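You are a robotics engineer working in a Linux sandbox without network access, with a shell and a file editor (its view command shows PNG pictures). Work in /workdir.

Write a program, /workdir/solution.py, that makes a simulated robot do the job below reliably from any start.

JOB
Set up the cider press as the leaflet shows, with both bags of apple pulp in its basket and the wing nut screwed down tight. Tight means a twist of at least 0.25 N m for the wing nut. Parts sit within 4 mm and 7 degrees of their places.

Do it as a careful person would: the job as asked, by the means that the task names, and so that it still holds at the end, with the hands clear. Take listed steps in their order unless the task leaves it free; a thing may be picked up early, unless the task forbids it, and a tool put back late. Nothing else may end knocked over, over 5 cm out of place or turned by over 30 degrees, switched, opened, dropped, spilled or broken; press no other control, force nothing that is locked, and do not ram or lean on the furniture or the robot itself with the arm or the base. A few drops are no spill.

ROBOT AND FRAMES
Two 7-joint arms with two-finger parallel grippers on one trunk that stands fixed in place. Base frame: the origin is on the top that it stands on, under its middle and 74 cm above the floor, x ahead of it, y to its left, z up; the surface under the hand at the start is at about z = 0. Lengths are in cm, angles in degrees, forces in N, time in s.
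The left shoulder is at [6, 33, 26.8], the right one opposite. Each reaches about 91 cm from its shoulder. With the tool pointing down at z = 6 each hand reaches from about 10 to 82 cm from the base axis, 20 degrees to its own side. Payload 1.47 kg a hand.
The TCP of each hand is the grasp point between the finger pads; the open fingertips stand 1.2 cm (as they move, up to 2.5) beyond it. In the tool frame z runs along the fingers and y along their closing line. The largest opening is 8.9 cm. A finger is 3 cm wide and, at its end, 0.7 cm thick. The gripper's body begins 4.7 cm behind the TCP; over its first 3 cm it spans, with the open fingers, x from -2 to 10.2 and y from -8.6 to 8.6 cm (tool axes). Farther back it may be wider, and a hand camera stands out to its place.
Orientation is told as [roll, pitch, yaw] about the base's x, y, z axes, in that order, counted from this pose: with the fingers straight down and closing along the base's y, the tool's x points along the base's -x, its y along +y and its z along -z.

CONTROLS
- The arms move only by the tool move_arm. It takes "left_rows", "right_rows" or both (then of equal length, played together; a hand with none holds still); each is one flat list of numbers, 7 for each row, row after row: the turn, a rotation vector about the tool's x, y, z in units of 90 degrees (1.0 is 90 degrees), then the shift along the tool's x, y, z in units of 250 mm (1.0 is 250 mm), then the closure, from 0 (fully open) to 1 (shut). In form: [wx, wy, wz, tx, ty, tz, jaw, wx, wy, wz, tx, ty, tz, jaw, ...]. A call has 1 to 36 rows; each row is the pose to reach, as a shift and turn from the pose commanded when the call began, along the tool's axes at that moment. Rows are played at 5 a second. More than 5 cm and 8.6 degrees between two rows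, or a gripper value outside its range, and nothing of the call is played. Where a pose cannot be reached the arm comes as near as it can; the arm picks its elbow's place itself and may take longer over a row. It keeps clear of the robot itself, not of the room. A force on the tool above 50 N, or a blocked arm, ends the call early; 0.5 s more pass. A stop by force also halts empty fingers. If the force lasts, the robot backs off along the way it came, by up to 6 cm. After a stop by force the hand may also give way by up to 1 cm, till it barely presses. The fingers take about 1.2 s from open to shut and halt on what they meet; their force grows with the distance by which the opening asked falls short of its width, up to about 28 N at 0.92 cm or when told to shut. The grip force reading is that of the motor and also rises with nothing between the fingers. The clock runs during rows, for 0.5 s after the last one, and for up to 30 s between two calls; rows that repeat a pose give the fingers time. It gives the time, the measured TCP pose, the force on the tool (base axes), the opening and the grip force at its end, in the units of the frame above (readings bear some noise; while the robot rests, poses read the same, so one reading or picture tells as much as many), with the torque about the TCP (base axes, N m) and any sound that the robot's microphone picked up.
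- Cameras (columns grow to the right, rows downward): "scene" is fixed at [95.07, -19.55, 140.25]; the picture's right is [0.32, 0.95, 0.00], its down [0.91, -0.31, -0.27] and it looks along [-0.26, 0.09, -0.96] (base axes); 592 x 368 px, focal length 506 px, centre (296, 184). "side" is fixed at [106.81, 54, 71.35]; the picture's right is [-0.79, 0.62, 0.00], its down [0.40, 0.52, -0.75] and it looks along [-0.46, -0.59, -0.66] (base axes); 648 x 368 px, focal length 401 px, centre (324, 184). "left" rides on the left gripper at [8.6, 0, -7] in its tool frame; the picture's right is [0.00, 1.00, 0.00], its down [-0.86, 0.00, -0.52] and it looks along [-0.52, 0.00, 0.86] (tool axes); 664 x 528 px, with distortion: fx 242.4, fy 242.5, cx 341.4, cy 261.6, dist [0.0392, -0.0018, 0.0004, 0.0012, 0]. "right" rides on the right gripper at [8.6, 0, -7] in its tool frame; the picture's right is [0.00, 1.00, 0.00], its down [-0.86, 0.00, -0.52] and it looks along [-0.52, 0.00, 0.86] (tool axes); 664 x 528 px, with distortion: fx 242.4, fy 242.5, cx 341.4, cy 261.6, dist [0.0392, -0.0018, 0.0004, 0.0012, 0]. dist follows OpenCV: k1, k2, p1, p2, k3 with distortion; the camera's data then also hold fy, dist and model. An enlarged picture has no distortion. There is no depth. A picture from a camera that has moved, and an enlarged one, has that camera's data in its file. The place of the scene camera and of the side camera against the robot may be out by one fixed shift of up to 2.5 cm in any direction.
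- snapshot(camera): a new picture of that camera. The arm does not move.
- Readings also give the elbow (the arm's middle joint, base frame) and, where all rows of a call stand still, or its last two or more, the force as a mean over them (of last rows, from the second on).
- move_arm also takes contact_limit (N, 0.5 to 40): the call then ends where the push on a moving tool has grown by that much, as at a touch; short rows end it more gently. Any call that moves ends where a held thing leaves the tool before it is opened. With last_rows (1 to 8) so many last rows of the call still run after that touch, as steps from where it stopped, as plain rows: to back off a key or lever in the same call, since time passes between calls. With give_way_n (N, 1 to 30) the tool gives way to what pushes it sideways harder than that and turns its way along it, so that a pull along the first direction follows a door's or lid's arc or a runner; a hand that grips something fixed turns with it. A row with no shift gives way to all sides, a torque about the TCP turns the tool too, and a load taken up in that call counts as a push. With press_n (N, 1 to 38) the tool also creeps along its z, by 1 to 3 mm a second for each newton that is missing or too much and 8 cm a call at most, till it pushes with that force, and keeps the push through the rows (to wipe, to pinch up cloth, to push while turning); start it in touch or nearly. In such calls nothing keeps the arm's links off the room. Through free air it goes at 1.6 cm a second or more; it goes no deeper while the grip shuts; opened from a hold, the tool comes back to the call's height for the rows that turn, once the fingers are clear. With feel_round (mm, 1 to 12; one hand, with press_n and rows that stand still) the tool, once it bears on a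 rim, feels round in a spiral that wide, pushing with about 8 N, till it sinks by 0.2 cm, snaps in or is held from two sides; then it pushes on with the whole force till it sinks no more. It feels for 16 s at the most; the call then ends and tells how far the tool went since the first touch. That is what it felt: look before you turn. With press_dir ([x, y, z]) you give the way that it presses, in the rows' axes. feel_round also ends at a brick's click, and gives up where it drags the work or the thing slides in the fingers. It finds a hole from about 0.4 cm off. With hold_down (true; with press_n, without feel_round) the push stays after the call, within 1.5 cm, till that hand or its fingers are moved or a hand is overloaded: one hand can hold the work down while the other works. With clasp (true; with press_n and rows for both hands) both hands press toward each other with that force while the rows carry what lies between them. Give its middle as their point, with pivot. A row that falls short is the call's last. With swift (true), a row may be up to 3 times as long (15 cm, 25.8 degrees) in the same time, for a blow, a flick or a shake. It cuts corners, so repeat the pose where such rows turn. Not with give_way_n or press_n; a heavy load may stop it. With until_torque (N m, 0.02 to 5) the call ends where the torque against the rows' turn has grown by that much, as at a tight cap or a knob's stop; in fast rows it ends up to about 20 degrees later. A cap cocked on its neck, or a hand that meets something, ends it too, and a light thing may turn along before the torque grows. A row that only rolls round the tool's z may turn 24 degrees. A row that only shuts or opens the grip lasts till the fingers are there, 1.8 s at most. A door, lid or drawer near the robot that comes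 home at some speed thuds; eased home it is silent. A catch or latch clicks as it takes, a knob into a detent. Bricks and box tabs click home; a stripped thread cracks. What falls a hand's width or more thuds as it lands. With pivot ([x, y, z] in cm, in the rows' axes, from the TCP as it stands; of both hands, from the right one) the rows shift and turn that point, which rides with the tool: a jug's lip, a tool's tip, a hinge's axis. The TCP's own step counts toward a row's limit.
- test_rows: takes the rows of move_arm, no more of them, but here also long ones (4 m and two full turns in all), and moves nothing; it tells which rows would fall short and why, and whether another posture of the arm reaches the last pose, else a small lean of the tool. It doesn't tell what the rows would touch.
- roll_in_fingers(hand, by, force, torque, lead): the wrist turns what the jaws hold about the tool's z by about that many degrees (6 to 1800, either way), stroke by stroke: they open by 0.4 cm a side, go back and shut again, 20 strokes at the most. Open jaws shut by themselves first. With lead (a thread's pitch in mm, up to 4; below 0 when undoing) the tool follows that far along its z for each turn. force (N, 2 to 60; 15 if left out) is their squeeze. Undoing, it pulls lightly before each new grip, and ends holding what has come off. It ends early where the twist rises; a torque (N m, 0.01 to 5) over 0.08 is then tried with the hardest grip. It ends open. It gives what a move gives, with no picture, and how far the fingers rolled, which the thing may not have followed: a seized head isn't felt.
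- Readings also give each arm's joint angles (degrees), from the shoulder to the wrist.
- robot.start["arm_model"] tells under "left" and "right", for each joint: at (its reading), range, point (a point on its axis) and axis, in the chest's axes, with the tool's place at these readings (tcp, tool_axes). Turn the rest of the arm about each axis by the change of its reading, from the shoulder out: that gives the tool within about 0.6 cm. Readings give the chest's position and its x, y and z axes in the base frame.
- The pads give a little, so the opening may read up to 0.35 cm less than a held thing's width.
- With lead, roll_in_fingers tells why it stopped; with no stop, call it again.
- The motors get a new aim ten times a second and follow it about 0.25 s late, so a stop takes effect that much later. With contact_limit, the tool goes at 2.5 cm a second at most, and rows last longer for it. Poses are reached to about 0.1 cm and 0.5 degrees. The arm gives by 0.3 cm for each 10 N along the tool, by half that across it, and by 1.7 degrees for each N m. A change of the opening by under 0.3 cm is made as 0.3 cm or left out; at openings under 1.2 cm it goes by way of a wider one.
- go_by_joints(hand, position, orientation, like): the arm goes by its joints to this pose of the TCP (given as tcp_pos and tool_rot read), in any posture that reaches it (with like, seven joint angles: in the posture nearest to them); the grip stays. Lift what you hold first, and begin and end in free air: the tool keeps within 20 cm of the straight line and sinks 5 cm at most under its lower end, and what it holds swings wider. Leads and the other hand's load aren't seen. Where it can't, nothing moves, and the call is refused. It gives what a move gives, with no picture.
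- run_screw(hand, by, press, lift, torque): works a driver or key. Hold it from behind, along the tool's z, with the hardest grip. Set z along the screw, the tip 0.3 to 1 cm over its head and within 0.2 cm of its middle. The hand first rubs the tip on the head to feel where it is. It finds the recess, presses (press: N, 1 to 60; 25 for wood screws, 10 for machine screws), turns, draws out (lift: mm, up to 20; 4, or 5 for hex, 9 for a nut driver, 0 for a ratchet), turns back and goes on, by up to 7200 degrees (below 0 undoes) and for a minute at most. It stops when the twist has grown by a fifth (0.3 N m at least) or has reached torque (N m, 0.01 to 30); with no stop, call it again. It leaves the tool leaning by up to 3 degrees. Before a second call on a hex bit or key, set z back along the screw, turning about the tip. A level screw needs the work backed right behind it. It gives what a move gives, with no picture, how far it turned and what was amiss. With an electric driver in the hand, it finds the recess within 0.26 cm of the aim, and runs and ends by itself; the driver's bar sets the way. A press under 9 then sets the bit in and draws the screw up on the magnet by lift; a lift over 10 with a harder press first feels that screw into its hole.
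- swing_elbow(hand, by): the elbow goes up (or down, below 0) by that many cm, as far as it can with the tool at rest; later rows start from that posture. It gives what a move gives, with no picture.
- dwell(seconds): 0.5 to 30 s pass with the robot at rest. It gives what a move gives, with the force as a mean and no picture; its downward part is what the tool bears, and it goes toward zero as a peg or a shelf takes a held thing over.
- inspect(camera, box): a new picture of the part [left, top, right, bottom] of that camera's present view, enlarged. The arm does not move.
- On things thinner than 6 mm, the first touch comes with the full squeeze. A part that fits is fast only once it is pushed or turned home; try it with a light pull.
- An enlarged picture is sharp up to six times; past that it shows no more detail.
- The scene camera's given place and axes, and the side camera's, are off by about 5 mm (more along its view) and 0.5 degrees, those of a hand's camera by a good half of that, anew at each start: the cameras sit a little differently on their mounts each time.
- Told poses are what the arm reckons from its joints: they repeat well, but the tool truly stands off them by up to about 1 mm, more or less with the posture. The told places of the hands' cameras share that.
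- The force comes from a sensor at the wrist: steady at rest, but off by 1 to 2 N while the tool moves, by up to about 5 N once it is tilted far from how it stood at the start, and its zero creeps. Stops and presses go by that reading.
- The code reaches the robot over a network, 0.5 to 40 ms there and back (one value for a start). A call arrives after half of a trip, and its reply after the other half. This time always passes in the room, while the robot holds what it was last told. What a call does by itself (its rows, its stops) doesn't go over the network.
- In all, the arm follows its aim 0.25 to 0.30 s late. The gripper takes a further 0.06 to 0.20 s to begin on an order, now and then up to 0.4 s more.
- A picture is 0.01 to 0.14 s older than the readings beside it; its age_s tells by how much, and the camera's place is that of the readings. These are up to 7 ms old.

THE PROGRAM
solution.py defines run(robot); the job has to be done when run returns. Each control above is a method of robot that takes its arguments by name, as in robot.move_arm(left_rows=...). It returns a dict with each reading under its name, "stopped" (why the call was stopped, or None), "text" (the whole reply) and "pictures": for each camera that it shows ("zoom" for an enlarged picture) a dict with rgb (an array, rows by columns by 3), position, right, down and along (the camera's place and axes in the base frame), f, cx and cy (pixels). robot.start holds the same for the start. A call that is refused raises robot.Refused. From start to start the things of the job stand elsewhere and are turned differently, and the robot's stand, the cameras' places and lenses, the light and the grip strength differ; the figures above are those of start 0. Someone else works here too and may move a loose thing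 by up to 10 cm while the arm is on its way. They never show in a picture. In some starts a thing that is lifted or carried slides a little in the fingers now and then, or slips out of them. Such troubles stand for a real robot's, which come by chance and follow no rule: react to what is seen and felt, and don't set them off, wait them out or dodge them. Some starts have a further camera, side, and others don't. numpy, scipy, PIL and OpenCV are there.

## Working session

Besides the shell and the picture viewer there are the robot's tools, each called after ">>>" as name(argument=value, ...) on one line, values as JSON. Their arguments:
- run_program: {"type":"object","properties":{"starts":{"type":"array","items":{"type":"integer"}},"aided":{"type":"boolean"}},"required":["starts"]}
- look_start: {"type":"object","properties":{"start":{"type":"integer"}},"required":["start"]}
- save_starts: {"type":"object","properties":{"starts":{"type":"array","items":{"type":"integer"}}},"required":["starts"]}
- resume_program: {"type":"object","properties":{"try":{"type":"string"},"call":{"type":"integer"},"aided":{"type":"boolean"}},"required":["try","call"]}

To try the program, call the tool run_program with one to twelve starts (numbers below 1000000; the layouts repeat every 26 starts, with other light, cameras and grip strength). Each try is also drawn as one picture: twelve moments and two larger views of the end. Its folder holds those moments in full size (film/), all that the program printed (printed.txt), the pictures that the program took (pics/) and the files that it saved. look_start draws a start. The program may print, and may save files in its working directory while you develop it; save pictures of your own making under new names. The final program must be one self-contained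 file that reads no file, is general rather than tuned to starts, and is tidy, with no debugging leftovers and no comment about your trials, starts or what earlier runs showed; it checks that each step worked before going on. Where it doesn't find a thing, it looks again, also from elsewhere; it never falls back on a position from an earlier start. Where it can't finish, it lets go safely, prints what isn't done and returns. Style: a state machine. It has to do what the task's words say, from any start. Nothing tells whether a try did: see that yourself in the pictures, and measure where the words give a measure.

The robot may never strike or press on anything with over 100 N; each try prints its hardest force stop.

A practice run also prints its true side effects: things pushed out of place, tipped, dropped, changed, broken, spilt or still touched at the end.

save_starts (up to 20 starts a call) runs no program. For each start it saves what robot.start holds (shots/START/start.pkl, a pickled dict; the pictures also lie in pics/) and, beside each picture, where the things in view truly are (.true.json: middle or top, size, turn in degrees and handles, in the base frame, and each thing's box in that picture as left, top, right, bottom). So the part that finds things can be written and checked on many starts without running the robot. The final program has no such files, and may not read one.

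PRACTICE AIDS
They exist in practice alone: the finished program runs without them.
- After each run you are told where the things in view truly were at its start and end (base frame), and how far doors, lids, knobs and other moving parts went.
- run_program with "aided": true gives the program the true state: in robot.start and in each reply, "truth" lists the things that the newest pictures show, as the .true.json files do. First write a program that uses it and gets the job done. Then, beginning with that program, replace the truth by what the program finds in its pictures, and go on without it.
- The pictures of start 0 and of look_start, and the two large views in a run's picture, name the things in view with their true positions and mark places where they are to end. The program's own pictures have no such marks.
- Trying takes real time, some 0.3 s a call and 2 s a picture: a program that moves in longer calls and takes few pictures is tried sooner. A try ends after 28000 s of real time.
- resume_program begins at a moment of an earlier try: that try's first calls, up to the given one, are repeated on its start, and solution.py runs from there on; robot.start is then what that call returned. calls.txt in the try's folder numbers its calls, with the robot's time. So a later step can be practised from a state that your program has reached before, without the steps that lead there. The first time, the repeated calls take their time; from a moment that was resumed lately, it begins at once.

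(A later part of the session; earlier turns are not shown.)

```bash
cd /workdir && ls runs | tail -8 && ls runs/029_start53 && cut -c1-150 runs/029_start53/printed.txt | head -230
```

```text
027_start34
027_start35
027_start37
028_start36
029_start52
029_start53
029_start54
029_start62
calls.txt
film
film.png
log.pkl
pics
printed.txt
solution.py
[0 s, cpu 0] prepare [ 62. -24.] [ 82. -50.]
[10 s, cpu 0] find_press [ 1. -7.] [ 0. -6.]
    leaflet leaflet            m 0.64
    pan     pan rim            m 0.60 | err -0.98  0.84  0.00 y  0.0 tilt 0/0
[10 s, cpu 3] calibrate [ 1. -7.] [ 0. -6.]
    cal     pan rim            m 0.72 | err  0.05  0.01  0.00 y  0.0 tilt 0/0
    cal     pan                m 0.70 | err  0.06  0.01  0.00 y -0.2 tilt 0/0
[59 s, cpu 12] find_parts [ 24. -22.] [28. 17.]
    sight   wing nut           m 0.86 | moved -1.19  0.01  0.04 y -0.2 t 0.3 | err -0.05 -0.13  0.04 y  0.1 tilt 0/0
    sight   half-moon plate    m 0.77 | moved -0.49  1.10  0.05 y  0.1 t 0.8 | err -0.05  0.06  0.05 y -0.2 tilt 0/1
    sight   half-moon plate    m 0.81 | moved -1.09 -0.25  0.10 y -0.3 t 0.6 | err  0.02 -0.13  0.10 y  0.3 tilt 0/1
    sight   washer with holder m 0.86 | moved -0.04 -0.95  0.01 y  0.0 t 0.0 | err  0.14 -0.04  0.01 y  0.0 tilt 0/0
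    sight   bag                m 0.82 | moved  0.53 -0.70 -0.11 y -2.4 t 0.3 | err  0.10 -0.09  0.29 y  0.3 tilt 0/0
    sight   bag                m 0.76 | moved  0.25  0.60  0.06 y -0.2 t 1.1 | err -0.12  0.21  0.06 y  0.5 tilt 0/1
    sight   thrust plate       m 0.80 | moved -0.10 -0.75 -0.02 y  0.0 t 0.2 | err -0.04 -0.12 -0.02 y  0.0 tilt 0/0
    sight   block              m 0.81 | moved -0.28  0.17 -0.19 y -0.5 t 0.9 | err  0.03  0.03 -0.19 y  0.1 tilt 0/1
    sight   drain plate        m 0.74 | moved  0.17  0.37 -0.03 y  0.0 t 0.2 | err -0.04 -0.03 -0.03 y  0.0 tilt 0/0
    sight   block              m 0.93 | moved -0.32  0.15 -0.05 y -0.5 t 0.2 | err  0.03 -0.10 -0.05 y  0.1 tilt 0/0
    sight   staple with holder m 0.84 | moved  0.44 -0.35 -0.00 y  0.3 t 0.0 | err  0.04 -0.03 -0.00 y  0.3 tilt 0/0
    sight   basket half        m 0.74 | moved -0.08 -0.64  0.23 y -1.0 t 0.2 | err  0.04  0.09  0.23 y  0.1 tilt 0/0
    sight   basket half        m 0.73 | moved  0.17 -0.51  0.23 y -0.8 t 0.1 | err  0.03  0.06  0.23 y  0.1 tilt 0/0
    sight   staple with holder m 0.80 | moved  0.53 -0.52  0.00 y  0.0 t 0.0 | err -0.03 -0.01  0.00 y -0.0 tilt 0/0
[130 s, cpu 75] choose [-1. -5.] [ 4. -3.]
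   PLAN drain plate right cost 2.7 at [ 41.23 -12.84   0.37] h 120 t 37 put h -116 (0, 0, 4.5, 0)
[130 s, cpu 75] approach [-1. -5.] [ 4. -3.]
    sight   drain plate        m 0.70 | moved -0.07  0.10  0.02 y  0.0 t 0.1 | err  0.05  0.05 -0.02 y  0.0 tilt 0/0
[136 s, cpu 76] grasp [-1. -5.] [27. 22.]
      width 2.52
[144 s, cpu 76] carry [-1. -5.] [27. 22.]
    load    drain plate        m 0.87 | moved  0.01 -0.07 -0.03 y  0.0 t 0.4 | err  0.08  0.03  0.02 y  0.0 tilt 1/1
    load    drain plate        m 0.82 | moved -0.04 -0.02 -0.02 y  0.0 t 0.2 | err  0.03  0.09  0.01 y  0.0 tilt 0/0
    press   pan                m 0.80 | moved -0.09 -0.13  0.00 y  0.0 t 0.0 | err -0.03 -0.12  0.00 y -0.2 tilt 0/0
[152 s, cpu 76] place [-1. -5.] [32.  6.]
      lower 16.8 (0, 0) False left 16.73 [ 0.5  0.  -1.5]
      lower 1.5 (0, 0) False left 1.48 [ 0.1 -0.1 -1.4]
    load    drain plate        m 0.88 | moved  0.00  0.00  0.04 y  0.0 t 0.2 | err  0.05  0.07  0.03 y  0.0 tilt 0/0
      lower -0.5 (0, 0) True left 0.04 [0.1 0.  0.2]
[171 s, cpu 76] verify [-1. -5.] [27. 17.]
    press   pan                m 0.82 | moved  0.03  0.06  0.00 y -0.1 t 0.0 | err  0.00 -0.05  0.00 y -0.3 tilt 0/0
    verify  drain plate        m 0.74 | moved  0.02 -0.04 -0.05 y  0.0 t 1.1 | err  0.02  0.05 -0.05 y  0.0 tilt 0/1 | TRUE  0.02 -0.03  0.00 y  0.0
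[176 s, cpu 77] choose [-1. -5.] [43.  1.]
   PLAN basket half right cost 6.8 at [ 43.21 -28.61   0.63] h 88 t -22 put h 94 (0, 0, 4.5, 180)
[176 s, cpu 78] approach [-1. -5.] [43.  1.]
    sight   basket half        m 0.75 | moved  0.03 -0.06 -0.01 y -0.1 t 0.4 | err  0.06  0.03  0.22 y -0.0 tilt 0/0
[183 s, cpu 78] grasp [-1. -5.] [ 38. -43.]
      width 1.24
[190 s, cpu 78] carry [-1. -5.] [ 40. -46.]
    load    basket half        m 0.75 | moved  0.04 -0.16 -0.11 y  0.4 t 0.6 | err  0.14 -0.04  0.14 y -0.5 tilt 0/0
    load    basket half        m 0.74 | moved -0.02 -0.01 -0.02 y  0.2 t 0.1 | err  0.04 -0.09  0.05 y -0.3 tilt 0/0
    press   pan                m 0.80 | moved  0.06  0.07  0.00 y  0.1 t 0.0 | err  0.06  0.02  0.00 y -0.2 tilt 0/0
[195 s, cpu 79] place [-1. -5.] [ 61. -23.]
      lower 16.8 (0, 0) False left 16.76 [ 0.3  0.1 -1.2]
      lower 3.0 (0, 0) False left 2.95 [ 0.7 -0.1 -1.7]
    load    basket half        m 0.73 | moved  0.00  0.01  0.01 y -0.0 t 0.1 | err  0.13  0.00  0.05 y -0.0 tilt 0/0
      lower -0.5 (0, 0) True left 0.15 [ 0.3  0.1 -1. ]
[215 s, cpu 80] verify [-1. -5.] [ 61. -23.]
    press   pan                m 0.77 | moved -0.06  0.03  0.00 y -0.0 t 0.0 | err  0.00  0.04  0.00 y -0.2 tilt 0/0
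    verify  basket half        m 0.71 | moved -0.17 -0.03  0.20 y  0.3 t 0.3 | err -0.02 -0.10  0.20 y  0.1 tilt 0/0 | TRUE -0.15  0.03  0.00 y  0.0
[220 s, cpu 81] choose [-1. -5.] [39. -2.]
   PLAN basket half right cost 8.1 at [ 53.72 -28.99   0.63] h -92 t -22 put h 94 (0, 0, 4.5, 0)
[220 s, cpu 81] approach [-1. -5.] [39. -2.]
    sight   basket half        m 0.75 | moved  0.06 -0.08 -0.06 y  0.1 t 0.3 | err  0.09 -0.01  0.17 y  0.1 tilt 0/0
[227 s, cpu 81] grasp [-1. -5.] [ 26. -10.]
      width 1.24
[234 s, cpu 81] carry [-1. -5.] [25. -9.]
    load    basket half        m 0.76 | moved  0.04  0.14 -0.09 y -0.4 t 0.6 | err  0.07  0.14  0.09 y -0.3 tilt 0/1
    load    basket half        m 0.69 | moved -0.04  0.16  0.03 y -0.2 t 1.1 | err -0.02  0.06  0.19 y -0.2 tilt 2/1
    press   pan                m 0.72 | moved -0.01 -0.04  0.00 y  0.1 t 0.0 | err -0.01  0.01  0.00 y -0.1 tilt 0/0
[241 s, cpu 83] place [-1. -5.] [27.  5.]
      lower 16.8 (0, 0) False left 16.78 [ 0.5  0.  -1.2]
      lower 3.0 (0, 0) False left 2.96 [ 0.5  0.  -1.2]
    load    basket half        m 0.69 | moved -0.02  0.07  0.01 y -0.1 t 0.3 | err  0.04  0.02  0.16 y -0.4 tilt 1/1
      lower -0.5 (0, 0) True left 0.17 [0.6 0.5 0.6]
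[264 s, cpu 83] verify [-1. -5.] [27.  7.]
    press   pan                m 0.66 | moved -0.01  0.05  0.00 y  0.1 t 0.0 | err -0.01  0.05  0.00 y  0.0 tilt 0/0
    verify  basket half        m 0.68 | moved -0.08  0.07  0.19 y -0.3 t 0.3 | err  0.03  0.03  0.19 y -0.3 tilt 0/0 | TRUE -0.13  0.10  0.00 y  0.0
[266 s, cpu 84] choose [-1. -5.] [34.  5.]
   PLAN staple right cost 3.2 at [ 60.77 -33.01   0.6 ] h -2 t -0 put h -176 (0, 8, 11.3, 0)
[266 s, cpu 85] approach [-1. -5.] [34.  5.]
    sight   staple with holder m 0.90 | moved -0.03 -0.06 -0.00 y  0.2 t 0.0 | err -0.00  0.05 -0.00 y  0.1 tilt 0/0
[272 s, cpu 85] grasp [-1. -5.] [ 18. -20.]
      width 0.8
[280 s, cpu 85] carry [-1. -5.] [ 17. -19.]
    load    staple             m 0.95 | moved  0.14  0.00 -0.04 y -0.0 t 0.0 | err -0.09  0.02 -0.05 y  0.1 tilt 0/0
    load    staple             m 0.83 | moved  0.03 -0.00  0.00 y  0.0 t 0.4 | err -0.03  0.07 -0.06 y -0.1 tilt 0/0
    press   pan                m 0.74 | moved  0.00 -0.04  0.00 y -0.1 t 0.0 | err -0.01  0.01  0.00 y -0.1 tilt 0/0
[287 s, cpu 86] place [-1. -5.] [34. 21.]
      lower 0.5651404301207282 (0, 0) False left 0.56 [0.6 0.  0. ]
[295 s, cpu 86] verify [-1. -5.] [34. 21.]
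    press   pan                m 0.71 | moved -0.04 -0.00  0.00 y  0.2 t 0.0 | err -0.06  0.01  0.00 y  0.1 tilt 0/0
    verify  staple             m 0.90 | moved -0.05 -0.00 -0.02 y  0.3 t 0.2 | err  0.09  0.05 -0.02 y  0.4 tilt 0/0 | TRUE -0.03  0.06  0.00 y  0.0
[297 s, cpu 86] choose [-1. -5.] [27. 18.]
   PLAN staple right cost 3.3 at [ 61.04 -26.03   0.6 ] h -2 t -0 put h -176 (0, -8, 11.3, 0)
[297 s, cpu 87] approach [-1. -5.] [27. 18.]
    sight   staple with holder m 0.90 | moved  0.02 -0.08 -0.00 y -0.1 t 0.0 | err  0.02  0.05 -0.01 y  0.2 tilt 0/0
[303 s, cpu 87] grasp [-1. -5.] [ 20. -15.]
      width 0.8
[312 s, cpu 87] carry [-1. -5.] [ 20. -14.]
    load    staple             m 0.92 | moved  0.05 -0.03  0.00 y  0.2 t 0.2 | err -0.02 -0.02 -0.02 y  0.5 tilt 0/0
    load    staple             m 0.78 | moved  0.04  0.01 -0.01 y -0.1 t 0.5 | err  0.01  0.05  0.00 y  0.1 tilt 0/0
    press   pan                m 0.71 | moved  0.01  0.01  0.00 y -0.3 t 0.0 | err -0.05  0.03  0.00 y -0.2 tilt 0/0
[318 s, cpu 88] place [-1. -5.] [18. 20.]
      lower 0.5882732327170735 (0, 0) False left 0.56 [ 0.5 -0.3  0. ]
[326 s, cpu 88] verify [-1. -5.] [17. 20.]
    press   pan                m 0.68 | moved  0.02  0.03  0.00 y  0.1 t 0.0 | err -0.03  0.06  0.00 y -0.1 tilt 0/0
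    verify  staple             m 0.92 | moved -0.06 -0.05 -0.01 y -0.3 t 0.3 | err  0.06  0.02 -0.01 y -0.4 tilt 0/0 | TRUE -0.05  0.02 -0.00 y  0.0
[331 s, cpu 88] choose [-1. -5.] [38.  0.]
   PLAN bag left cost 2.4 at [33.17 32.06  0.29] h 81 t 3 put h 94 (0, 0, 5.1, 0)
[331 s, cpu 89] approach [-1. -5.] [38.  0.]
    sight   bag                m 0.77 | moved  0.02 -0.05 -0.26 y -0.4 t 0.2 | err  0.13 -0.14  0.03 y -0.1 tilt 0/0
[342 s, cpu 89] grasp [-14.   9.] [ 17. -18.]
      width 4.87
[351 s, cpu 89] carry [-14.   9.] [ 17. -18.]
    load    bag                m 0.72 | moved  0.19 -0.16 -0.11 y  0.6 t 0.2 | err  0.19 -0.26 -0.12 y  1.4 tilt 0/1
    load    bag                m 0.73 | moved  0.07 -0.25 -0.09 y -0.5 t 0.5 | err  0.19 -0.55 -0.18 y  0.4 tilt 1/1
    press   pan                m 0.71 | moved  0.21 -0.09  0.00 y -0.1 t 0.0 | err  0.17 -0.03  0.00 y -0.2 tilt 0/0
[355 s, cpu 90] place [-1. 28.] [ 17. -18.]
      lower 16.2 (0, 0) False left 16.25 [ 0.   0.2 -2.9]
      lower 4.2 (0, 0) False left 4.18 [-0.1  0.3 -2.9]
    load    bag                m 0.76 | moved -0.01 -0.03 -0.00 y -0.3 t 0.1 | err  0.20 -0.52 -0.12 y  0.2 tilt 1/0
      lower 3.488916138418941 (0, 0) False left 3.46 [ 0.1  0.3 -3.1]
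[374 s, cpu 90] verify [ 1. 26.] [ 17. -18.]
    press   pan                m 0.61 | moved -0.01 -0.02  0.00 y  0.1 t 0.0 | err  0.16 -0.05  0.00 y -0.1 tilt 0/0
    verify  bag                m 0.37 | moved  0.70  0.04  0.22 y  5.0 t 0.5 | err  0.59 -0.45 -1.38 y  8.0 tilt 6/1 | TRUE  0.29  0.46  1.60 y -3.0
[378 s, cpu 91] choose [29.  4.] [ 17. -18.]
   PLAN bag left cost 3.1 at [50.03 25.69  0.46] h 145 t 3 put h 94 (0, 0, 5.1, 180)
[378 s, cpu 91] approach [29.  4.] [ 17. -18.]
    sight   bag                m 0.77 | moved  0.07  0.11 -0.17 y  0.5 t 0.4 | err -0.05  0.32 -0.11 y  0.9 tilt 0/0
[382 s, cpu 91] grasp [17. -6.] [ 17. -18.]
      width 4.96
[389 s, cpu 91] carry [16. -5.] [ 17. -18.]
    load    bag                m 0.75 | moved -0.03  0.22 -0.05 y  0.4 t 0.1 | err -0.03  0.54 -0.11 y  0.3 tilt 0/0
    load    bag                m 0.73 | moved -0.07 -0.17  0.01 y  0.0 t 0.2 | err -0.15  0.44 -0.05 y -0.1 tilt 1/0
    press   pan                m 0.67 | moved  0.04  0.03  0.00 y -0.0 t 0.0 | err  0.20 -0.02  0.00 y -0.1 tilt 0/0
[393 s, cpu 92] place [25.  2.] [ 17. -18.]
      lower 16.2 (0, 0) False left 16.15 [-0.1  0.6 -3.1]
      lower 4.2 (0, 0) False left 4.27 [-0.1  0.3 -2.9]
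    load    bag                m 0.71 | moved -0.01  0.00 -0.00 y  0.0 t 0.1 | err -0.07  0.38 -0.04 y  0.8 tilt 0/0
      lower 3.660618463068171 (0, 0) False left 3.69 [ 0.1  0.6 -2.9]
[409 s, cpu 92] verify [25.  3.] [ 17. -18.]
    press   pan                m 0.64 | moved -0.06 -0.01  0.00 y  0.2 t 0.0 | err  0.14 -0.03  0.00 y  0.1 tilt 0/0
    verify  bag                m 0.70 | moved  0.26  0.14 -0.02 y  5.6 t 0.8 | err -0.10 -0.00 -0.02 y -1.3 tilt 0/1 | TRUE  0.21  0.19 -0.00 y  7.0
[411 s, cpu 93] choose [32.  1.] [ 17. -18.]
   PLAN half-moon plate left cost 4.1 at [47.1  42.94  0.45] h 90 t -22 put h 94 (0, 0, 12.1, 180)
[411 s, cpu 94] approach [32.  1.] [ 17. -18.]
    sight   half-moon plate    m 0.84 | moved -0.04  0.02  0.04 y  0.1 t 0.6 | err -0.10  0.08  0.09 y -0.1 tilt 0/1
[416 s, cpu 94] grasp [ 13. -14.] [ 17. -18.]
      width 1.6
[422 s, cpu 94] carry [ 12. -14.] [ 17. -18.]
    load    half-moon plate    m 0.84 | moved -0.14 -0.03  0.04 y -0.6 t 0.2 | err -0.14  0.05  0.05 y -0.1 tilt 0/0
    load    half-moon plate    m 0.73 | moved  0.03 -0.04  0.08 y  0.3 t 0.1 | err -0.13  0.01  0.06 y -0.2 tilt 1/0
    press   pan                m 0.59 | moved  0.04 -0.01  0.00 y -0.2 t 0.0 | err  0.18 -0.04  0.00 y -0.1 tilt 0/0
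[427 s, cpu 95] place [37.  6.] [ 17. -18.]
      lower 9.2 (0, 0) False left 9.17 [ 0.2  0.7 -0.6]
      lower 3.2 (0, 0) False left 3.20 [-0.1  0.1 -0.7]
    load    half-moon plate    m 0.85 | moved -0.00  0.03 -0.01 y -0.2 t 0.4 | err -0.18  0.06  0.10 y -0.6 tilt 1/1
      lower 1.3189687171528905 (0, 0) False left 1.33 [ 0.   0.4 -0.5]
[440 s, cpu 95] verify [37.  6.] [ 17. -18.]
    press   pan                m 0.62 | moved -0.01  0.02  0.00 y  0.2 t 0.0 | err  0.17 -0.02  0.00 y  0.1 tilt 0/0
    verify  half-moon plate    m 0.82 | moved -0.04  0.05  0.12 y  2.7 t 0.3 | err -0.17  0.07  0.12 y -0.2 tilt 0/0 | TRUE -0.04  0.01  0.00 y  3.0
[443 s, cpu 96] choose [28.  6.] [ 17. -18.]
   PLAN half-moon plate left cost 4.8 at [54.67 37.57  0.5 ] h -5 t -22 put h -86 (0, 0, 12.1, 0)
[443 s, cpu 96] approach [28.  6.] [ 17. -18.]
    sight   half-moon plate    m 0.83 | moved  0.07  0.01  0.02 y -0.1 t 0.7 | err  0.08 -0.11  0.12 y  0.3 tilt 0/1
[448 s, cpu 96] grasp [  3. -12.] [ 17. -18.]
      width 1.6
[456 s, cpu 96] carry [  3. -10.] [ 17. -18.]
    load    half-moon plate    m 0.81 | moved  0.00  0.06 -0.05 y -0.1 t 0.8 | err  0.07 -0.06  0.04 y  0.3 tilt 0/1
    load    half-moon plate    m 0.73 | moved  0.18  0.09  0.04 y  0.3 t 0.1 | err  0.20  0.02  0.10 y  0.4 tilt 1/0
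    press   pan                m 0.66 | moved -0.05  0.12  0.00 y -0.3 t 0.0 | err  0.13  0.10  0.00 y -0.2 tilt 0/0
[460 s, cpu 97] place [15.  4.] [ 17. -18.]
      lower 9.2 (0, 0) False left 9.23 [ 0.2  0.5 -1.2]
      lower 3.2 (0, 0) False left 3.08 [ 0.1  0.4 -1. ]
    load    half-moon plate    m 0.79 | moved  0.01  0.02 -0.02 y -0.1 t 0.2 | err  0.21  0.02  0.06 y  0.6 tilt 0/0
      lower 1.1721260114885694 (0, 0) True left 1.91 [ 0.8  0.6 -0.3]
    load    half-moon plate    m 0.83 | moved  0.01  0.02  0.02 y -0.1 t 0.2 | err  0.20  0.08  0.13 y  0.4 tilt 0/0
      lower 1.1721260114885694 [0.17 0.  ] True left 1.90 [ 0.4  0.5 -0.6]
    load    half-moon plate    m 0.81 | moved -0.03 -0.01  0.00 y -0.1 t 0.4 | err  0.25  0.11  0.10 y -0.0 tilt 1/0
      lower 1.1721260114885694 [0.   0.17] True left 1.88 [ 0.3  0.6 -0.9]
    load    half-moon plate    m 0.80 | moved -0.00 -0.01  0.05 y -0.1 t 0.5 | err  0.23  0.14  0.14 y -0.2 tilt 1/1
      lower 1.1721260114885694 [-0.17  0.  ] True left 1.92 [ 0.3  0.6 -0.1]
    load    half-moon plate    m 0.80 | moved -0.00 -0.04 -0.00 y -0.0 t 0.2 | err  0.19  0.14  0.12 y -0.3 tilt 1/0
      lower 1.1721260114885694 [-0.   -0.17] True left 2.46 [0.4 0.5 0.2]
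    load    half-moon plate    m 0.82 | moved  0.00  0.06  0.05 y -0.1 t 0.3 | err  0.19  0.06  0.11 y  0.1 tilt 1/1
      lower 1.1721260114885694 [0.29 0.16] True left 1.91 [ 0.5  1.1 -0.1]
    load    half-moon plate    m 0.84 | moved -0.01 -0.05  0.03 y  0.1 t 0.7 | err  0.26  0.08  0.14 y  0.0 tilt 0/1
      lower 1.1721260114885694 [0.   0.33] True left 1.93 [ 0.6 -0.3  0.4]
    load    half-moon plate    m 0.82 | moved  0.02 -0.05 -0.04 y  0.3 t 0.6 | err  0.20  0.06  0.09 y  0.5 tilt 0/0
      lower 1.1721260114885694 [-0.29  0.16] True left 2.19 [ 0.9  0.2 -1.3]
    load    half-moon plate    m 0.85 | moved  0.01  0.01 -0.02 y -0.0 t 0.6 | err  0.27  0.08  0.08 y  0.1 tilt 2/1
      lower 1.1721260114885694 [-0.29 -0.17] True left 2.52 [ 1.1  0.7 -1.1]
    load    half-moon plate    m 0.83 | moved  0.01  0.01  0.01 y -0.1 t 0.2 | err  0.18  0.04  0.13 y -0.3 tilt 2/0
      lower 1.1721260114885694 [-0.   -0.33] True left 2.46 [ 2.   2.9 -0.2]
    load    half-moon plate    m 0.85 | moved -0.01  0.02  0.04 y -0.1 t 0.0 | err  0.18  0.10  0.10 y -0.2 tilt 2/0
      lower 1.1721260114885694 [ 0.29 -0.17] True left 2.35 [ 0.   0.7 -0.5]
    load    half-moon plate    m 0.84 | moved -0.04 -0.01  0.01 y -0.1 t 0.7 | err  0.18  0.06  0.16 y  0.3 tilt 2/1
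Setback in 'place': the half-moon plate does not go down to its place.
[528 s, cpu 99] recover [15.  6.] [ 17. -18.]
[542 s, cpu 100] find_press [ 0. -6.] [ 17. -18.]
    pan     pan rim            m 0.40 | err  0.28  0.19  0.00 y  0.0 tilt 0/0
    press   pan                m 0.74 | moved -0.03 -0.06  0.00 y -0.1 t 0.0 | err  0.10  0.05  0.00 y -0.3 tilt 0/0
[547 s, cpu 102] find_parts [16. 16.] [ 17. -18.]
    sight   wing nut           m 0.86 | moved -1.20 -0.02  0.03 y -0.3 t 0.3 | err -0.05 -0.16  0.03 y  0.1 tilt 0/0
    sight   half-moon plate    m 0.73 | moved -1.14 -0.22  0.01 y -0.4 t 1.1 | err -0.03 -0.07  0.01 y  0.4 tilt 0/1
    sight   washer with holder m 0.79 | moved -0.03 -0.97  0.01 y  0.0 t 0.0 | err  0.14 -0.06  0.01 y  0.0 tilt 0/0
    sight   thrust plate       m 0.85 | moved -0.08 -0.80 -0.02 y  0.0 t 0.2 | err -0.09 -0.14 -0.02 y  0.0 tilt 0/0
    sight   block              m 0.81 | moved -0.30  0.15 -0.19 y -0.5 t 0.9 | err  0.01  0.02 -0.19 y  0.1 tilt 0/1
    sight   block              m 0.94 | moved -0.31  0.20 -0.03 y -0.4 t 0.1 | err  0.04 -0.05 -0.03 y  0.1 tilt 0/0
[590 s, cpu 129] choose [ 0. -6.] [11.  9.]
   PLAN half-moon plate left cost 4.8 at [54.81 37.32  0.41] h -5 t -22 put h -86 (0, 0, 12.1, 0)
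[590 s, cpu 129] approach [ 0. -6.] [11.  9.]
    sight   half-moon plate    m 0.82 | moved  0.11  0.02  0.08 y -0.1 t 0.7 | err  0.08 -0.05  0.09 y  0.3 tilt 0/1
[596 s, cpu 129] grasp [  6. -15.] [-0. -6.]
      width 1.6
[605 s, cpu 129] carry [  6. -13.] [-0. -6.]
    load    half-moon plate    m 0.81 | moved  0.00 -0.00 -0.02 y -0.2 t 1.8 | err  0.05 -0.09  0.03 y -0.0 tilt 0/2
    load    half-moon plate    m 0.72 | moved  0.19  0.11  0.05 y  0.5 t 0.7 | err  0.21  0.05  0.13 y  0.1 tilt 1/0
    press   pan                m 0.68 | moved  0.04  0.06  0.00 y -0.1 t 0.0 | err  0.14  0.11  0.00 y -0.4 tilt 0/0
[608 s, cpu 130] place [18.  0.] [-0. -6.]
      lower 9.2 (0, 0) False left 9.16 [ 0.1  0.3 -0.9]
      lower 3.2 (0, 0) False left 3.23 [ 0.1  0.2 -0.5]
    load    half-moon plate    m 0.79 | moved  0.03  0.02  0.02 y -0.0 t 0.4 | err  0.23  0.05  0.15 y  0.3 tilt 1/1
      lower 1.2453650067766648 (0, 0) False left 1.38 [0.5 0.6 1.8]
[623 s, cpu 130] verify [18.  1.] [-0. -6.]
    press   pan                m 0.67 | moved  0.00 -0.02  0.00 y  0.0 t 0.0 | err  0.14  0.09  0.00 y -0.4 tilt 0/0
    verify  half-moon plate    m 0.75 | moved -0.09 -0.10  0.08 y  0.9 t 0.3 | err  0.19  0.10  0.08 y -0.4 tilt 0/0 | TRUE -0.14 -0.11  0.00 y  1.0
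[625 s, cpu 131] choose [23.  4.] [-0. -6.]
   PLAN block right cost 5.6 at [ 57.14 -16.35   0.37] h -2 t -12 put h 4 (0, 2.4, 14.9, 0)
[625 s, cpu 132] approach [23.  4.] [-0. -6.]
    sight   block              m 0.95 | moved  0.02  0.00 -0.04 y -0.1 t 0.0 | err  0.05 -0.05 -0.07 y  0.0 tilt 0/0
```

View /workdir/start0/pics/000_scene.png

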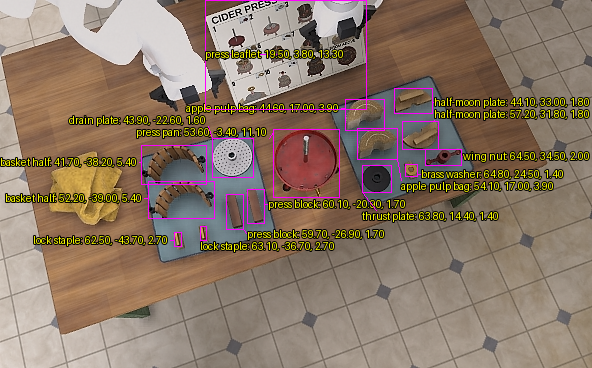

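```bash
cd /workdir && cut -c1-140 runs/029_start53/printed.txt | sed -n '231,400p' | grep -v "^\[" | head -80; echo ======52; grep -n "Setback\|verify \|PLAN" runs/029_start52/printed.txt | cut -c1-170 | grep -v "\] verify"
```

```text
      width 2.6
    load    block              m 0.96 | moved  0.03  0.00 -0.07 y -0.1 t 1.8 | err -0.01  0.01 -0.14 y -0.1 tilt 0/2
    load    block              m 0.84 | moved -0.06  0.00  0.01 y  0.1 t 0.4 | err  0.02 -0.02 -0.16 y -0.2 tilt 2/1
    press   pan                m 0.61 | moved -0.14 -0.12  0.00 y  0.1 t 0.0 | err -0.00 -0.02  0.00 y -0.2 tilt 0/0
      lower 6.3999999999999995 (0, 0) False left 6.46 [ 0.6  0.  -0.6]
      lower 1.5 (0, 0) False left 1.50 [ 0.6  0.  -0.6]
    load    block              m 0.85 | moved -0.03 -0.01  0.21 y -0.0 t 0.6 | err -0.03  0.01  0.00 y -0.3 tilt 1/1
      lower -0.5 (0, 0) True left 0.22 [ 0.7 -0.1  0.3]
    press   pan                m 0.64 | moved  0.04  0.02  0.00 y  0.0 t 0.0 | err  0.04  0.00  0.00 y -0.2 tilt 0/0
    verify  block              m 0.80 | moved  0.08 -0.00 -0.07 y  0.1 t 0.8 | err  0.05 -0.04 -0.07 y -0.1 tilt 0/1 | TRUE  0.08  0.04 -0.0
   PLAN block right cost 7.9 at [ 57.31 -10.28   0.21] h -2 t -0 put h 4 (0, -2.4, 14.9, 0)
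    sight   block              m 0.93 | moved -0.08 -0.05  0.01 y  0.0 t 0.4 | err -0.08 -0.03 -0.18 y  0.1 tilt 0/0
      width 2.6
    load    block              m 0.95 | moved -0.01  0.04  0.15 y  0.0 t 0.4 | err -0.14 -0.03 -0.12 y  0.1 tilt 0/0
    load    block              m 0.93 | moved -0.00 -0.03 -0.02 y  0.1 t 0.0 | err -0.06  0.04 -0.06 y -0.2 tilt 1/0
    press   pan                m 0.79 | moved -0.01 -0.00  0.00 y -0.1 t 0.0 | err  0.02 -0.00  0.00 y -0.4 tilt 0/0
      lower 6.3999999999999995 (0, 0) False left 6.43 [ 0.6  0.  -0.5]
      lower 1.5 (0, 0) False left 1.49 [ 0.4 -0.1 -0.5]
    load    block              m 0.89 | moved  0.01  0.01  0.01 y -0.0 t 0.0 | err -0.11 -0.03 -0.10 y -0.2 tilt 1/1
      lower -0.5 (0, 0) True left -0.08 [0.6 0.  0.3]
    press   pan                m 0.66 | moved -0.04  0.02  0.00 y  0.2 t 0.0 | err -0.01  0.02  0.00 y -0.2 tilt 0/0
    verify  block              m 0.72 | moved  0.16 -0.07 -0.08 y -0.7 t 0.1 | err  0.10  0.02 -0.08 y  0.1 tilt 0/0 | TRUE  0.04 -0.07 -0.0
   PLAN thrust plate left cost 3.4 at [64.94 25.41  0.38] h -0 t -0 put h 4 (0, 0, 17.5, 0)
    sight   thrust plate       m 0.81 | moved -0.07  0.12 -0.03 y  0.0 t 0.3 | err  0.02 -0.07 -0.05 y  0.0 tilt 0/0
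      width 3.0
    load    thrust plate       m 0.79 | moved -0.05  0.03 -0.15 y  0.0 t 0.1 | err  0.07 -0.03 -0.04 y  0.0 tilt 0/0
    load    thrust plate       m 0.79 | moved -0.02 -0.02  0.01 y  0.0 t 0.0 | err  0.09 -0.05 -0.01 y  0.0 tilt 0/0
    press   pan                m 0.77 | moved  0.11  0.01  0.00 y -0.0 t 0.0 | err  0.09  0.03  0.00 y -0.2 tilt 0/0
      lower 3.8 (0, 0) False left 3.80 [ 0.4  0.3 -3. ]
      lower 1.5 (0, 0) False left 1.49 [ 0.1  0.5 -3. ]
    load    thrust plate       m 0.74 | moved  0.04 -0.01  0.01 y  0.0 t 0.2 | err -0.00 -0.11  0.00 y  0.0 tilt 0/0
      lower -0.5 (0, 0) True left 0.00 [ 0.2  0.1 -2.4]
    press   pan                m 0.68 | moved -0.01 -0.00  0.00 y -0.0 t 0.0 | err  0.09  0.03  0.00 y -0.3 tilt 0/0
    verify  thrust plate       m 0.76 | moved  0.04 -0.02 -0.01 y  0.0 t 0.2 | err -0.02 -0.12 -0.01 y  0.0 tilt 0/0 | TRUE  0.01  0.03  0.0
   PLAN washer left cost 6.9 at [64.94 34.44  1.21] h 15 t -20 put h 34 (0, 0, 19.5, 0)
    sight   washer with holder m 0.88 | moved -0.06  0.05  0.01 y  0.0 t 0.0 | err  0.08 -0.01  0.02 y  0.0 tilt 0/0
      width 3.28
    load    washer             m 0.92 | moved  0.02 -0.00 -0.04 y  0.0 t 0.1 | err  0.06  0.02  0.03 y  0.0 tilt 0/0
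    load    washer             m 0.92 | moved -0.05 -0.05 -0.14 y  0.0 t 3.2 | err  0.04 -0.01 -0.15 y  0.0 tilt 3/3
    press   pan                m 0.65 | moved  0.02 -0.01  0.00 y  0.1 t 0.0 | err  0.11  0.02  0.00 y -0.1 tilt 0/0
      lower 1.7999999999999998 (0, 0) False left 1.81 [-0.4  1.  -0.1]
      lower 1.5 (0, 0) False left 1.45 [-0.6  1.1 -0.3]
    load    washer             m 0.94 | moved  0.06 -0.01  0.21 y  0.0 t 0.0 | err  0.10 -0.03  0.06 y  0.0 tilt 0/0
      lower -0.5 (0, 0) True left 0.08 [-0.7  1.1  0.6]
    press   pan                m 0.69 | moved -0.02  0.00  0.00 y  0.0 t 0.0 | err  0.09  0.02  0.00 y -0.1 tilt 0/0
    verify  washer             m 0.90 | moved  0.00 -0.06  0.03 y  0.0 t 0.0 | err  0.07 -0.09  0.03 y  0.0 tilt 0/0 | TRUE  0.02  0.03 -0.0
   PLAN wing nut left cost 2.7 at [64.66 44.45  0.43] h 90 t -0 put h 34 (0, 0, 21.0, 0)
    sight   wing nut           m 0.84 | moved  0.02  0.03  0.01 y -0.0 t 0.2 | err -0.03 -0.13  0.04 y  0.0 tilt 0/0
      width 3.19
    load    wing nut           m 0.78 | moved  0.15 -0.11  0.02 y -0.2 t 0.6 | err -0.02 -0.07  0.01 y -0.1 tilt 0/0
    load    wing nut           m 0.77 | moved  0.32  0.04  0.16 y  0.1 t 0.9 | err  0.32 -0.10  0.23 y -0.0 tilt 0/1
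    press   pan                m 0.69 | moved  0.02 -0.03  0.00 y  0.1 t 0.0 | err  0.11 -0.00  0.00 y -0.0 tilt 0/0
      lower -0.5 (0, 0) True left 0.18 [ 1.4  1.  -1.8]
      None 1120.0 [-0.24 -0.07 -0.59] [ 0.4  0.5 -0.1]
      None 900.0 [-0.17 -0.06 -1.01] [ 0.1  0.8 -0.2]
      the twist at the wrist rose to the torque asked for 181.0 [-0.25 -0.06 -1.14] [ 0.2  0.2 -0.2]
The press is set up and the wing nut is tight.
======52
25:   PLAN drain plate right cost 2.6 at [ 43.77 -22.53   0.28] h -180 t 37 put h 1 (0, 0, 4.5, 0)
32:Setback in 'carry': the right arm finds no way.
53:   PLAN drain plate right cost 2.6 at [ 43.8  -22.59   0.32] h -180 t 37 put h 1 (0, 0, 4.5, 0)
59:Setback in 'grasp': the right arm was stopped: stopped in row 4 (right hand): the held thing left the tool; the commanded pose is now the measured one.
80:   PLAN drain plate right cost 2.6 at [ 43.79 -22.66   0.36] h -180 t 37 put h 1 (0, 0, 4.5, 0)
87:Setback in 'carry': the right arm finds no way.
108:   PLAN drain plate right cost 2.6 at [ 43.69 -22.74   0.36] h -180 t 37 put h 1 (0, 0, 4.5, 0)
115:Setback in 'carry': the right arm finds no way.
136:   PLAN drain plate right cost 2.6 at [ 43.72 -22.68   0.35] h -180 t 37 put h 1 (0, 0, 4.5, 0)
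143:Setback in 'carry': the right arm finds no way.
164:   PLAN drain plate right cost 2.7 at [ 43.77 -22.7    0.35] h -180 t 37 put h -14 (0, 0, 4.5, 0)
171:Setback in 'carry': the right arm finds no way.
192:   PLAN drain plate right cost 2.6 at [ 43.78 -22.72   0.34] h 135 t 37 put h -89 (0, 0, 4.5, 0)
208:    verify  drain plate        m 0.77 | moved -0.00 -0.03 -0.00 y  0.0 t 0.9 | err  0.07 -0.17 -0.00 y  0.0 tilt 0/1 | TRUE -0.07 -0.08  0.00 y  0.0
210:   PLAN basket half right cost 6.9 at [ 45.06 -38.42   0.58] h -95 t -22 put h -89 (0, 0, 4.5, 180)
226:    verify  basket half        m 0.67 | moved -0.03 -0.05  0.14 y -0.3 t 0.4 | err  0.10  0.04  0.14 y  0.1 tilt 0/0 | TRUE -0.06 -0.17  0.00 y  0.0
228:   PLAN basket half right cost 8.2 at [ 55.56 -39.25   0.6 ] h -95 t -22 put h 91 (0, 0, 4.5, 0)
244:    verify  basket half        m 0.64 | moved -0.03  0.07  0.14 y -0.1 t 0.7 | err -0.16  0.15  0.14 y -0.5 tilt 0/1 | TRUE  0.06 -0.02  0.00 y  1.0
246:   PLAN staple right cost 3.3 at [ 62.99 -36.63   0.6 ] h -5 t -0 put h -178 (0, 8, 11.3, 0)
259:    verify  staple             m 0.92 | moved -0.14  0.09  0.03 y -2.3 t 0.2 | err  0.11 -0.01  0.03 y -0.8 tilt 0/0 | TRUE -0.15  0.11  0.00 y -1.0
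261:   PLAN staple right cost 3.3 at [ 62.41 -43.58   0.6 ] h -4 t -0 put h 1 (0, -8, 11.3, 0)
274:    verify  staple             m 0.92 | moved  0.09  0.01 -0.03 y  0.3 t 0.4 | err -0.11  0.07 -0.03 y -0.3 tilt 0/0 | TRUE  0.17  0.00  0.00 y  1.0
276:   PLAN bag left cost 3.0 at [47.14 16.96  0.15] h -90 t 3 put h -89 (0, 0, 5.1, 180)
294:    verify  bag                m 0.38 | moved  0.66  0.06  0.19 y -1.9 t 1.3 | err  0.42 -0.30 -1.41 y  2.1 tilt 5/1 | TRUE  0.35  0.34  1.60 y -4.0
296:   PLAN bag left cost 6.4 at [56.87 17.04  0.24] h 90 t 3 put h -89 (0, 0, 5.1, 0)
314:    verify  bag                m 0.57 | moved  0.70  0.16  0.24 y  0.8 t 1.8 | err  0.26  0.56 -1.46 y -1.1 tilt 3/2 | TRUE  0.36 -0.35  1.70 y  2.0
316:   PLAN half-moon plate left cost 4.0 at [46.84 33.1   0.51] h 90 t 15 put h 91 (0, 0, 12.1, 180)
332:    verify  half-moon plate    m 0.81 | moved  0.00 -0.08  0.05 y -0.8 t 0.6 | err  0.16 -0.05  0.05 y -0.3 tilt 0/1 | TRUE -0.06 -0.06  0.00 y  0.0
334:   PLAN half-moon plate left cost 4.6 at [54.11 31.27  0.5 ] h -79 t -22 put h -88 (0, 0, 12.1, 0)
360:    verify  half-moon plate    m 0.73 | moved  0.30  0.16  0.15 y  1.8 t 0.1 | err -0.19  0.04  0.15 y -0.7 tilt 0/0 | TRUE  0.37  0.20  0.00 y  3.0
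362:   PLAN block right cost 5.6 at [ 59.6  -26.8    0.37] h -5 t -12 put h 1 (0, 2.4, 14.9, 0)
378:    verify  block              m 0.79 | moved  0.09  0.14 -0.13 y -0.0 t 1.8 | err -0.06  0.11 -0.13 y  0.5 tilt 0/2 | TRUE  0.05  0.11 -0.00 y  0.0
380:   PLAN block right cost 7.6 at [ 60.03 -20.84   0.36] h -5 t -0 put h -178 (0, -2.4, 14.9, 0)
400:    verify  block              m 0.73 | moved -0.25 -0.03 -0.09 y -0.3 t 0.1 | err  0.05 -0.02 -0.09 y  0.1 tilt 0/0 | TRUE -0.44 -0.48 -0.00 y  0.0
402:   PLAN thrust plate left cost 3.4 at [63.59 14.43  0.35] h -0 t -0 put h 1 (0, 0, 17.5, 0)
411:Setback in 'carry': the press is not where it was.
424:   PLAN thrust plate left cost 3.4 at [63.77 14.42  0.29] h -0 t -0 put h 1 (0, 0, 17.5, 0)
440:    verify  thrust plate       m 0.75 | moved  0.02 -0.01 -0.02 y  0.0 t 0.2 | err -0.17  0.06 -0.02 y  0.0 tilt 0/0 | TRUE  0.01  0.01  0.00 y  0.0
442:   PLAN washer left cost 6.9 at [64.69 24.59  1.2 ] h 15 t -20 put h 31 (0, 0, 19.5, 0)
458:    verify  washer             m 0.92 | moved  0.10  0.05 -0.03 y  0.0 t 0.0 | err -0.13  0.09 -0.03 y  0.0 tilt 0/0 | TRUE  0.01  0.01  0.00 y  0.0
460:   PLAN wing nut left cost 2.7 at [64.42 34.56  0.42] h 90 t -0 put h 31 (0, 0, 21.0, 0)
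```

```bash
cd /workdir && cat dev/t21.py dev/t_plan.py; ls dev shots | tr '\n' ' '
```

```text
exec(open('/workdir/dev/lib.py').read())
class R: pass
s,ts=start_truth(2); r=R(); r.start=s; hands=[Hand(r,"left"),Hand(r,"right")]
ts=with_holders(ts); pan=[t for t in ts if t.name=="pan"][0]; part=[t for t in ts if t.name=="drain plate"][0]; part.pose=frame(47.89,-6.83,.35)
rel_=Relief([b for t in ts if t is not part for b in t.bodies()]); p=make_plan(part,KINDS[part.name].seats,pan,hands,rel_); h=p.hand
take=part.pose@p.grip; over=raised(pan.pose@p.place@p.grip,19); ol=np.r_[gripper_skin(2.5),moved(inverse(p.grip),part.shape.corners)]
old=h.strain
def st(poses,relief):
    c=old(poses,relief); q,e=h.chain.solve(poses)
    for a,b,d,f in list(zip(poses,q,e,c))[::2]: print(a[:3,3],"%.0f"%heading_of(a),b.round(0),"%.2f %.1f"%(d,f))
    return c
h.strain=st; h.flight(raised(take,4),over,rel_,ol)
import sys,time,pickle,types
exec("".join(open(f'/workdir/dev/{n}.py').read() for n in ("p1","p2","p3","p5","truth")))
for i in map(int,sys.argv[1:]):
    s,ts=start_truth(i); ts=with_holders(ts); robot=types.SimpleNamespace(start=s); hands=[Hand(robot,"left"),Hand(robot,"right")]
    pan=[t for t in ts if t.name=="pan"][0]; print("start",i); t0=time.time()
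    for name,kind in KINDS.items():
        for _ in kind.seats:
            seats=[x for x in kind.seats if not any(t.name==name and t.seat==x for t in ts)]
            for part in [t for t in ts if t.name==name and t.seat is None]:
                try: plan=make_plan(part,seats,pan,hands,Relief([b for t in ts if t is not part and not (t.name=="staple holder" and name=="staple" and apart(t.pose,part.pose)[0]<1) for b in t.bodies()])); break
                except Trouble as e: print("   !!",e); plan=None
            if plan is None: part.pose=pan.pose@frame(*seats[0]); part.seat=seats[0]
            else: part.pose=pan.pose@plan.place; part.seat=plan.seat
    print("   time",time.time()-t0)
dev: cal.pkl dbg.py e1.py e2.py e3.py e4.py e5.py e6.py e7.py gripper.pkl kin.py lib.py lib0.py p1.py p2.py p3.py p4.py p5.py p6.py scenepose.pkl sheet.py t1.py t10.py t11.py t12.py t13.py t14.py t15.py t16.py t17.py t18.py t19.py t2.py t20.py t21.py t3.py t4.py t5.py t6.py t7.py t8.py t9.py t_dbg.py t_plan.py truth.py views10.pkl viz.py x1.py x2.py x3.py x4.py x5.py x6.py x7.py x8.py xb.py  shots: 0 1 10 11 12 2 3 4 5 6 7 8 9 
```

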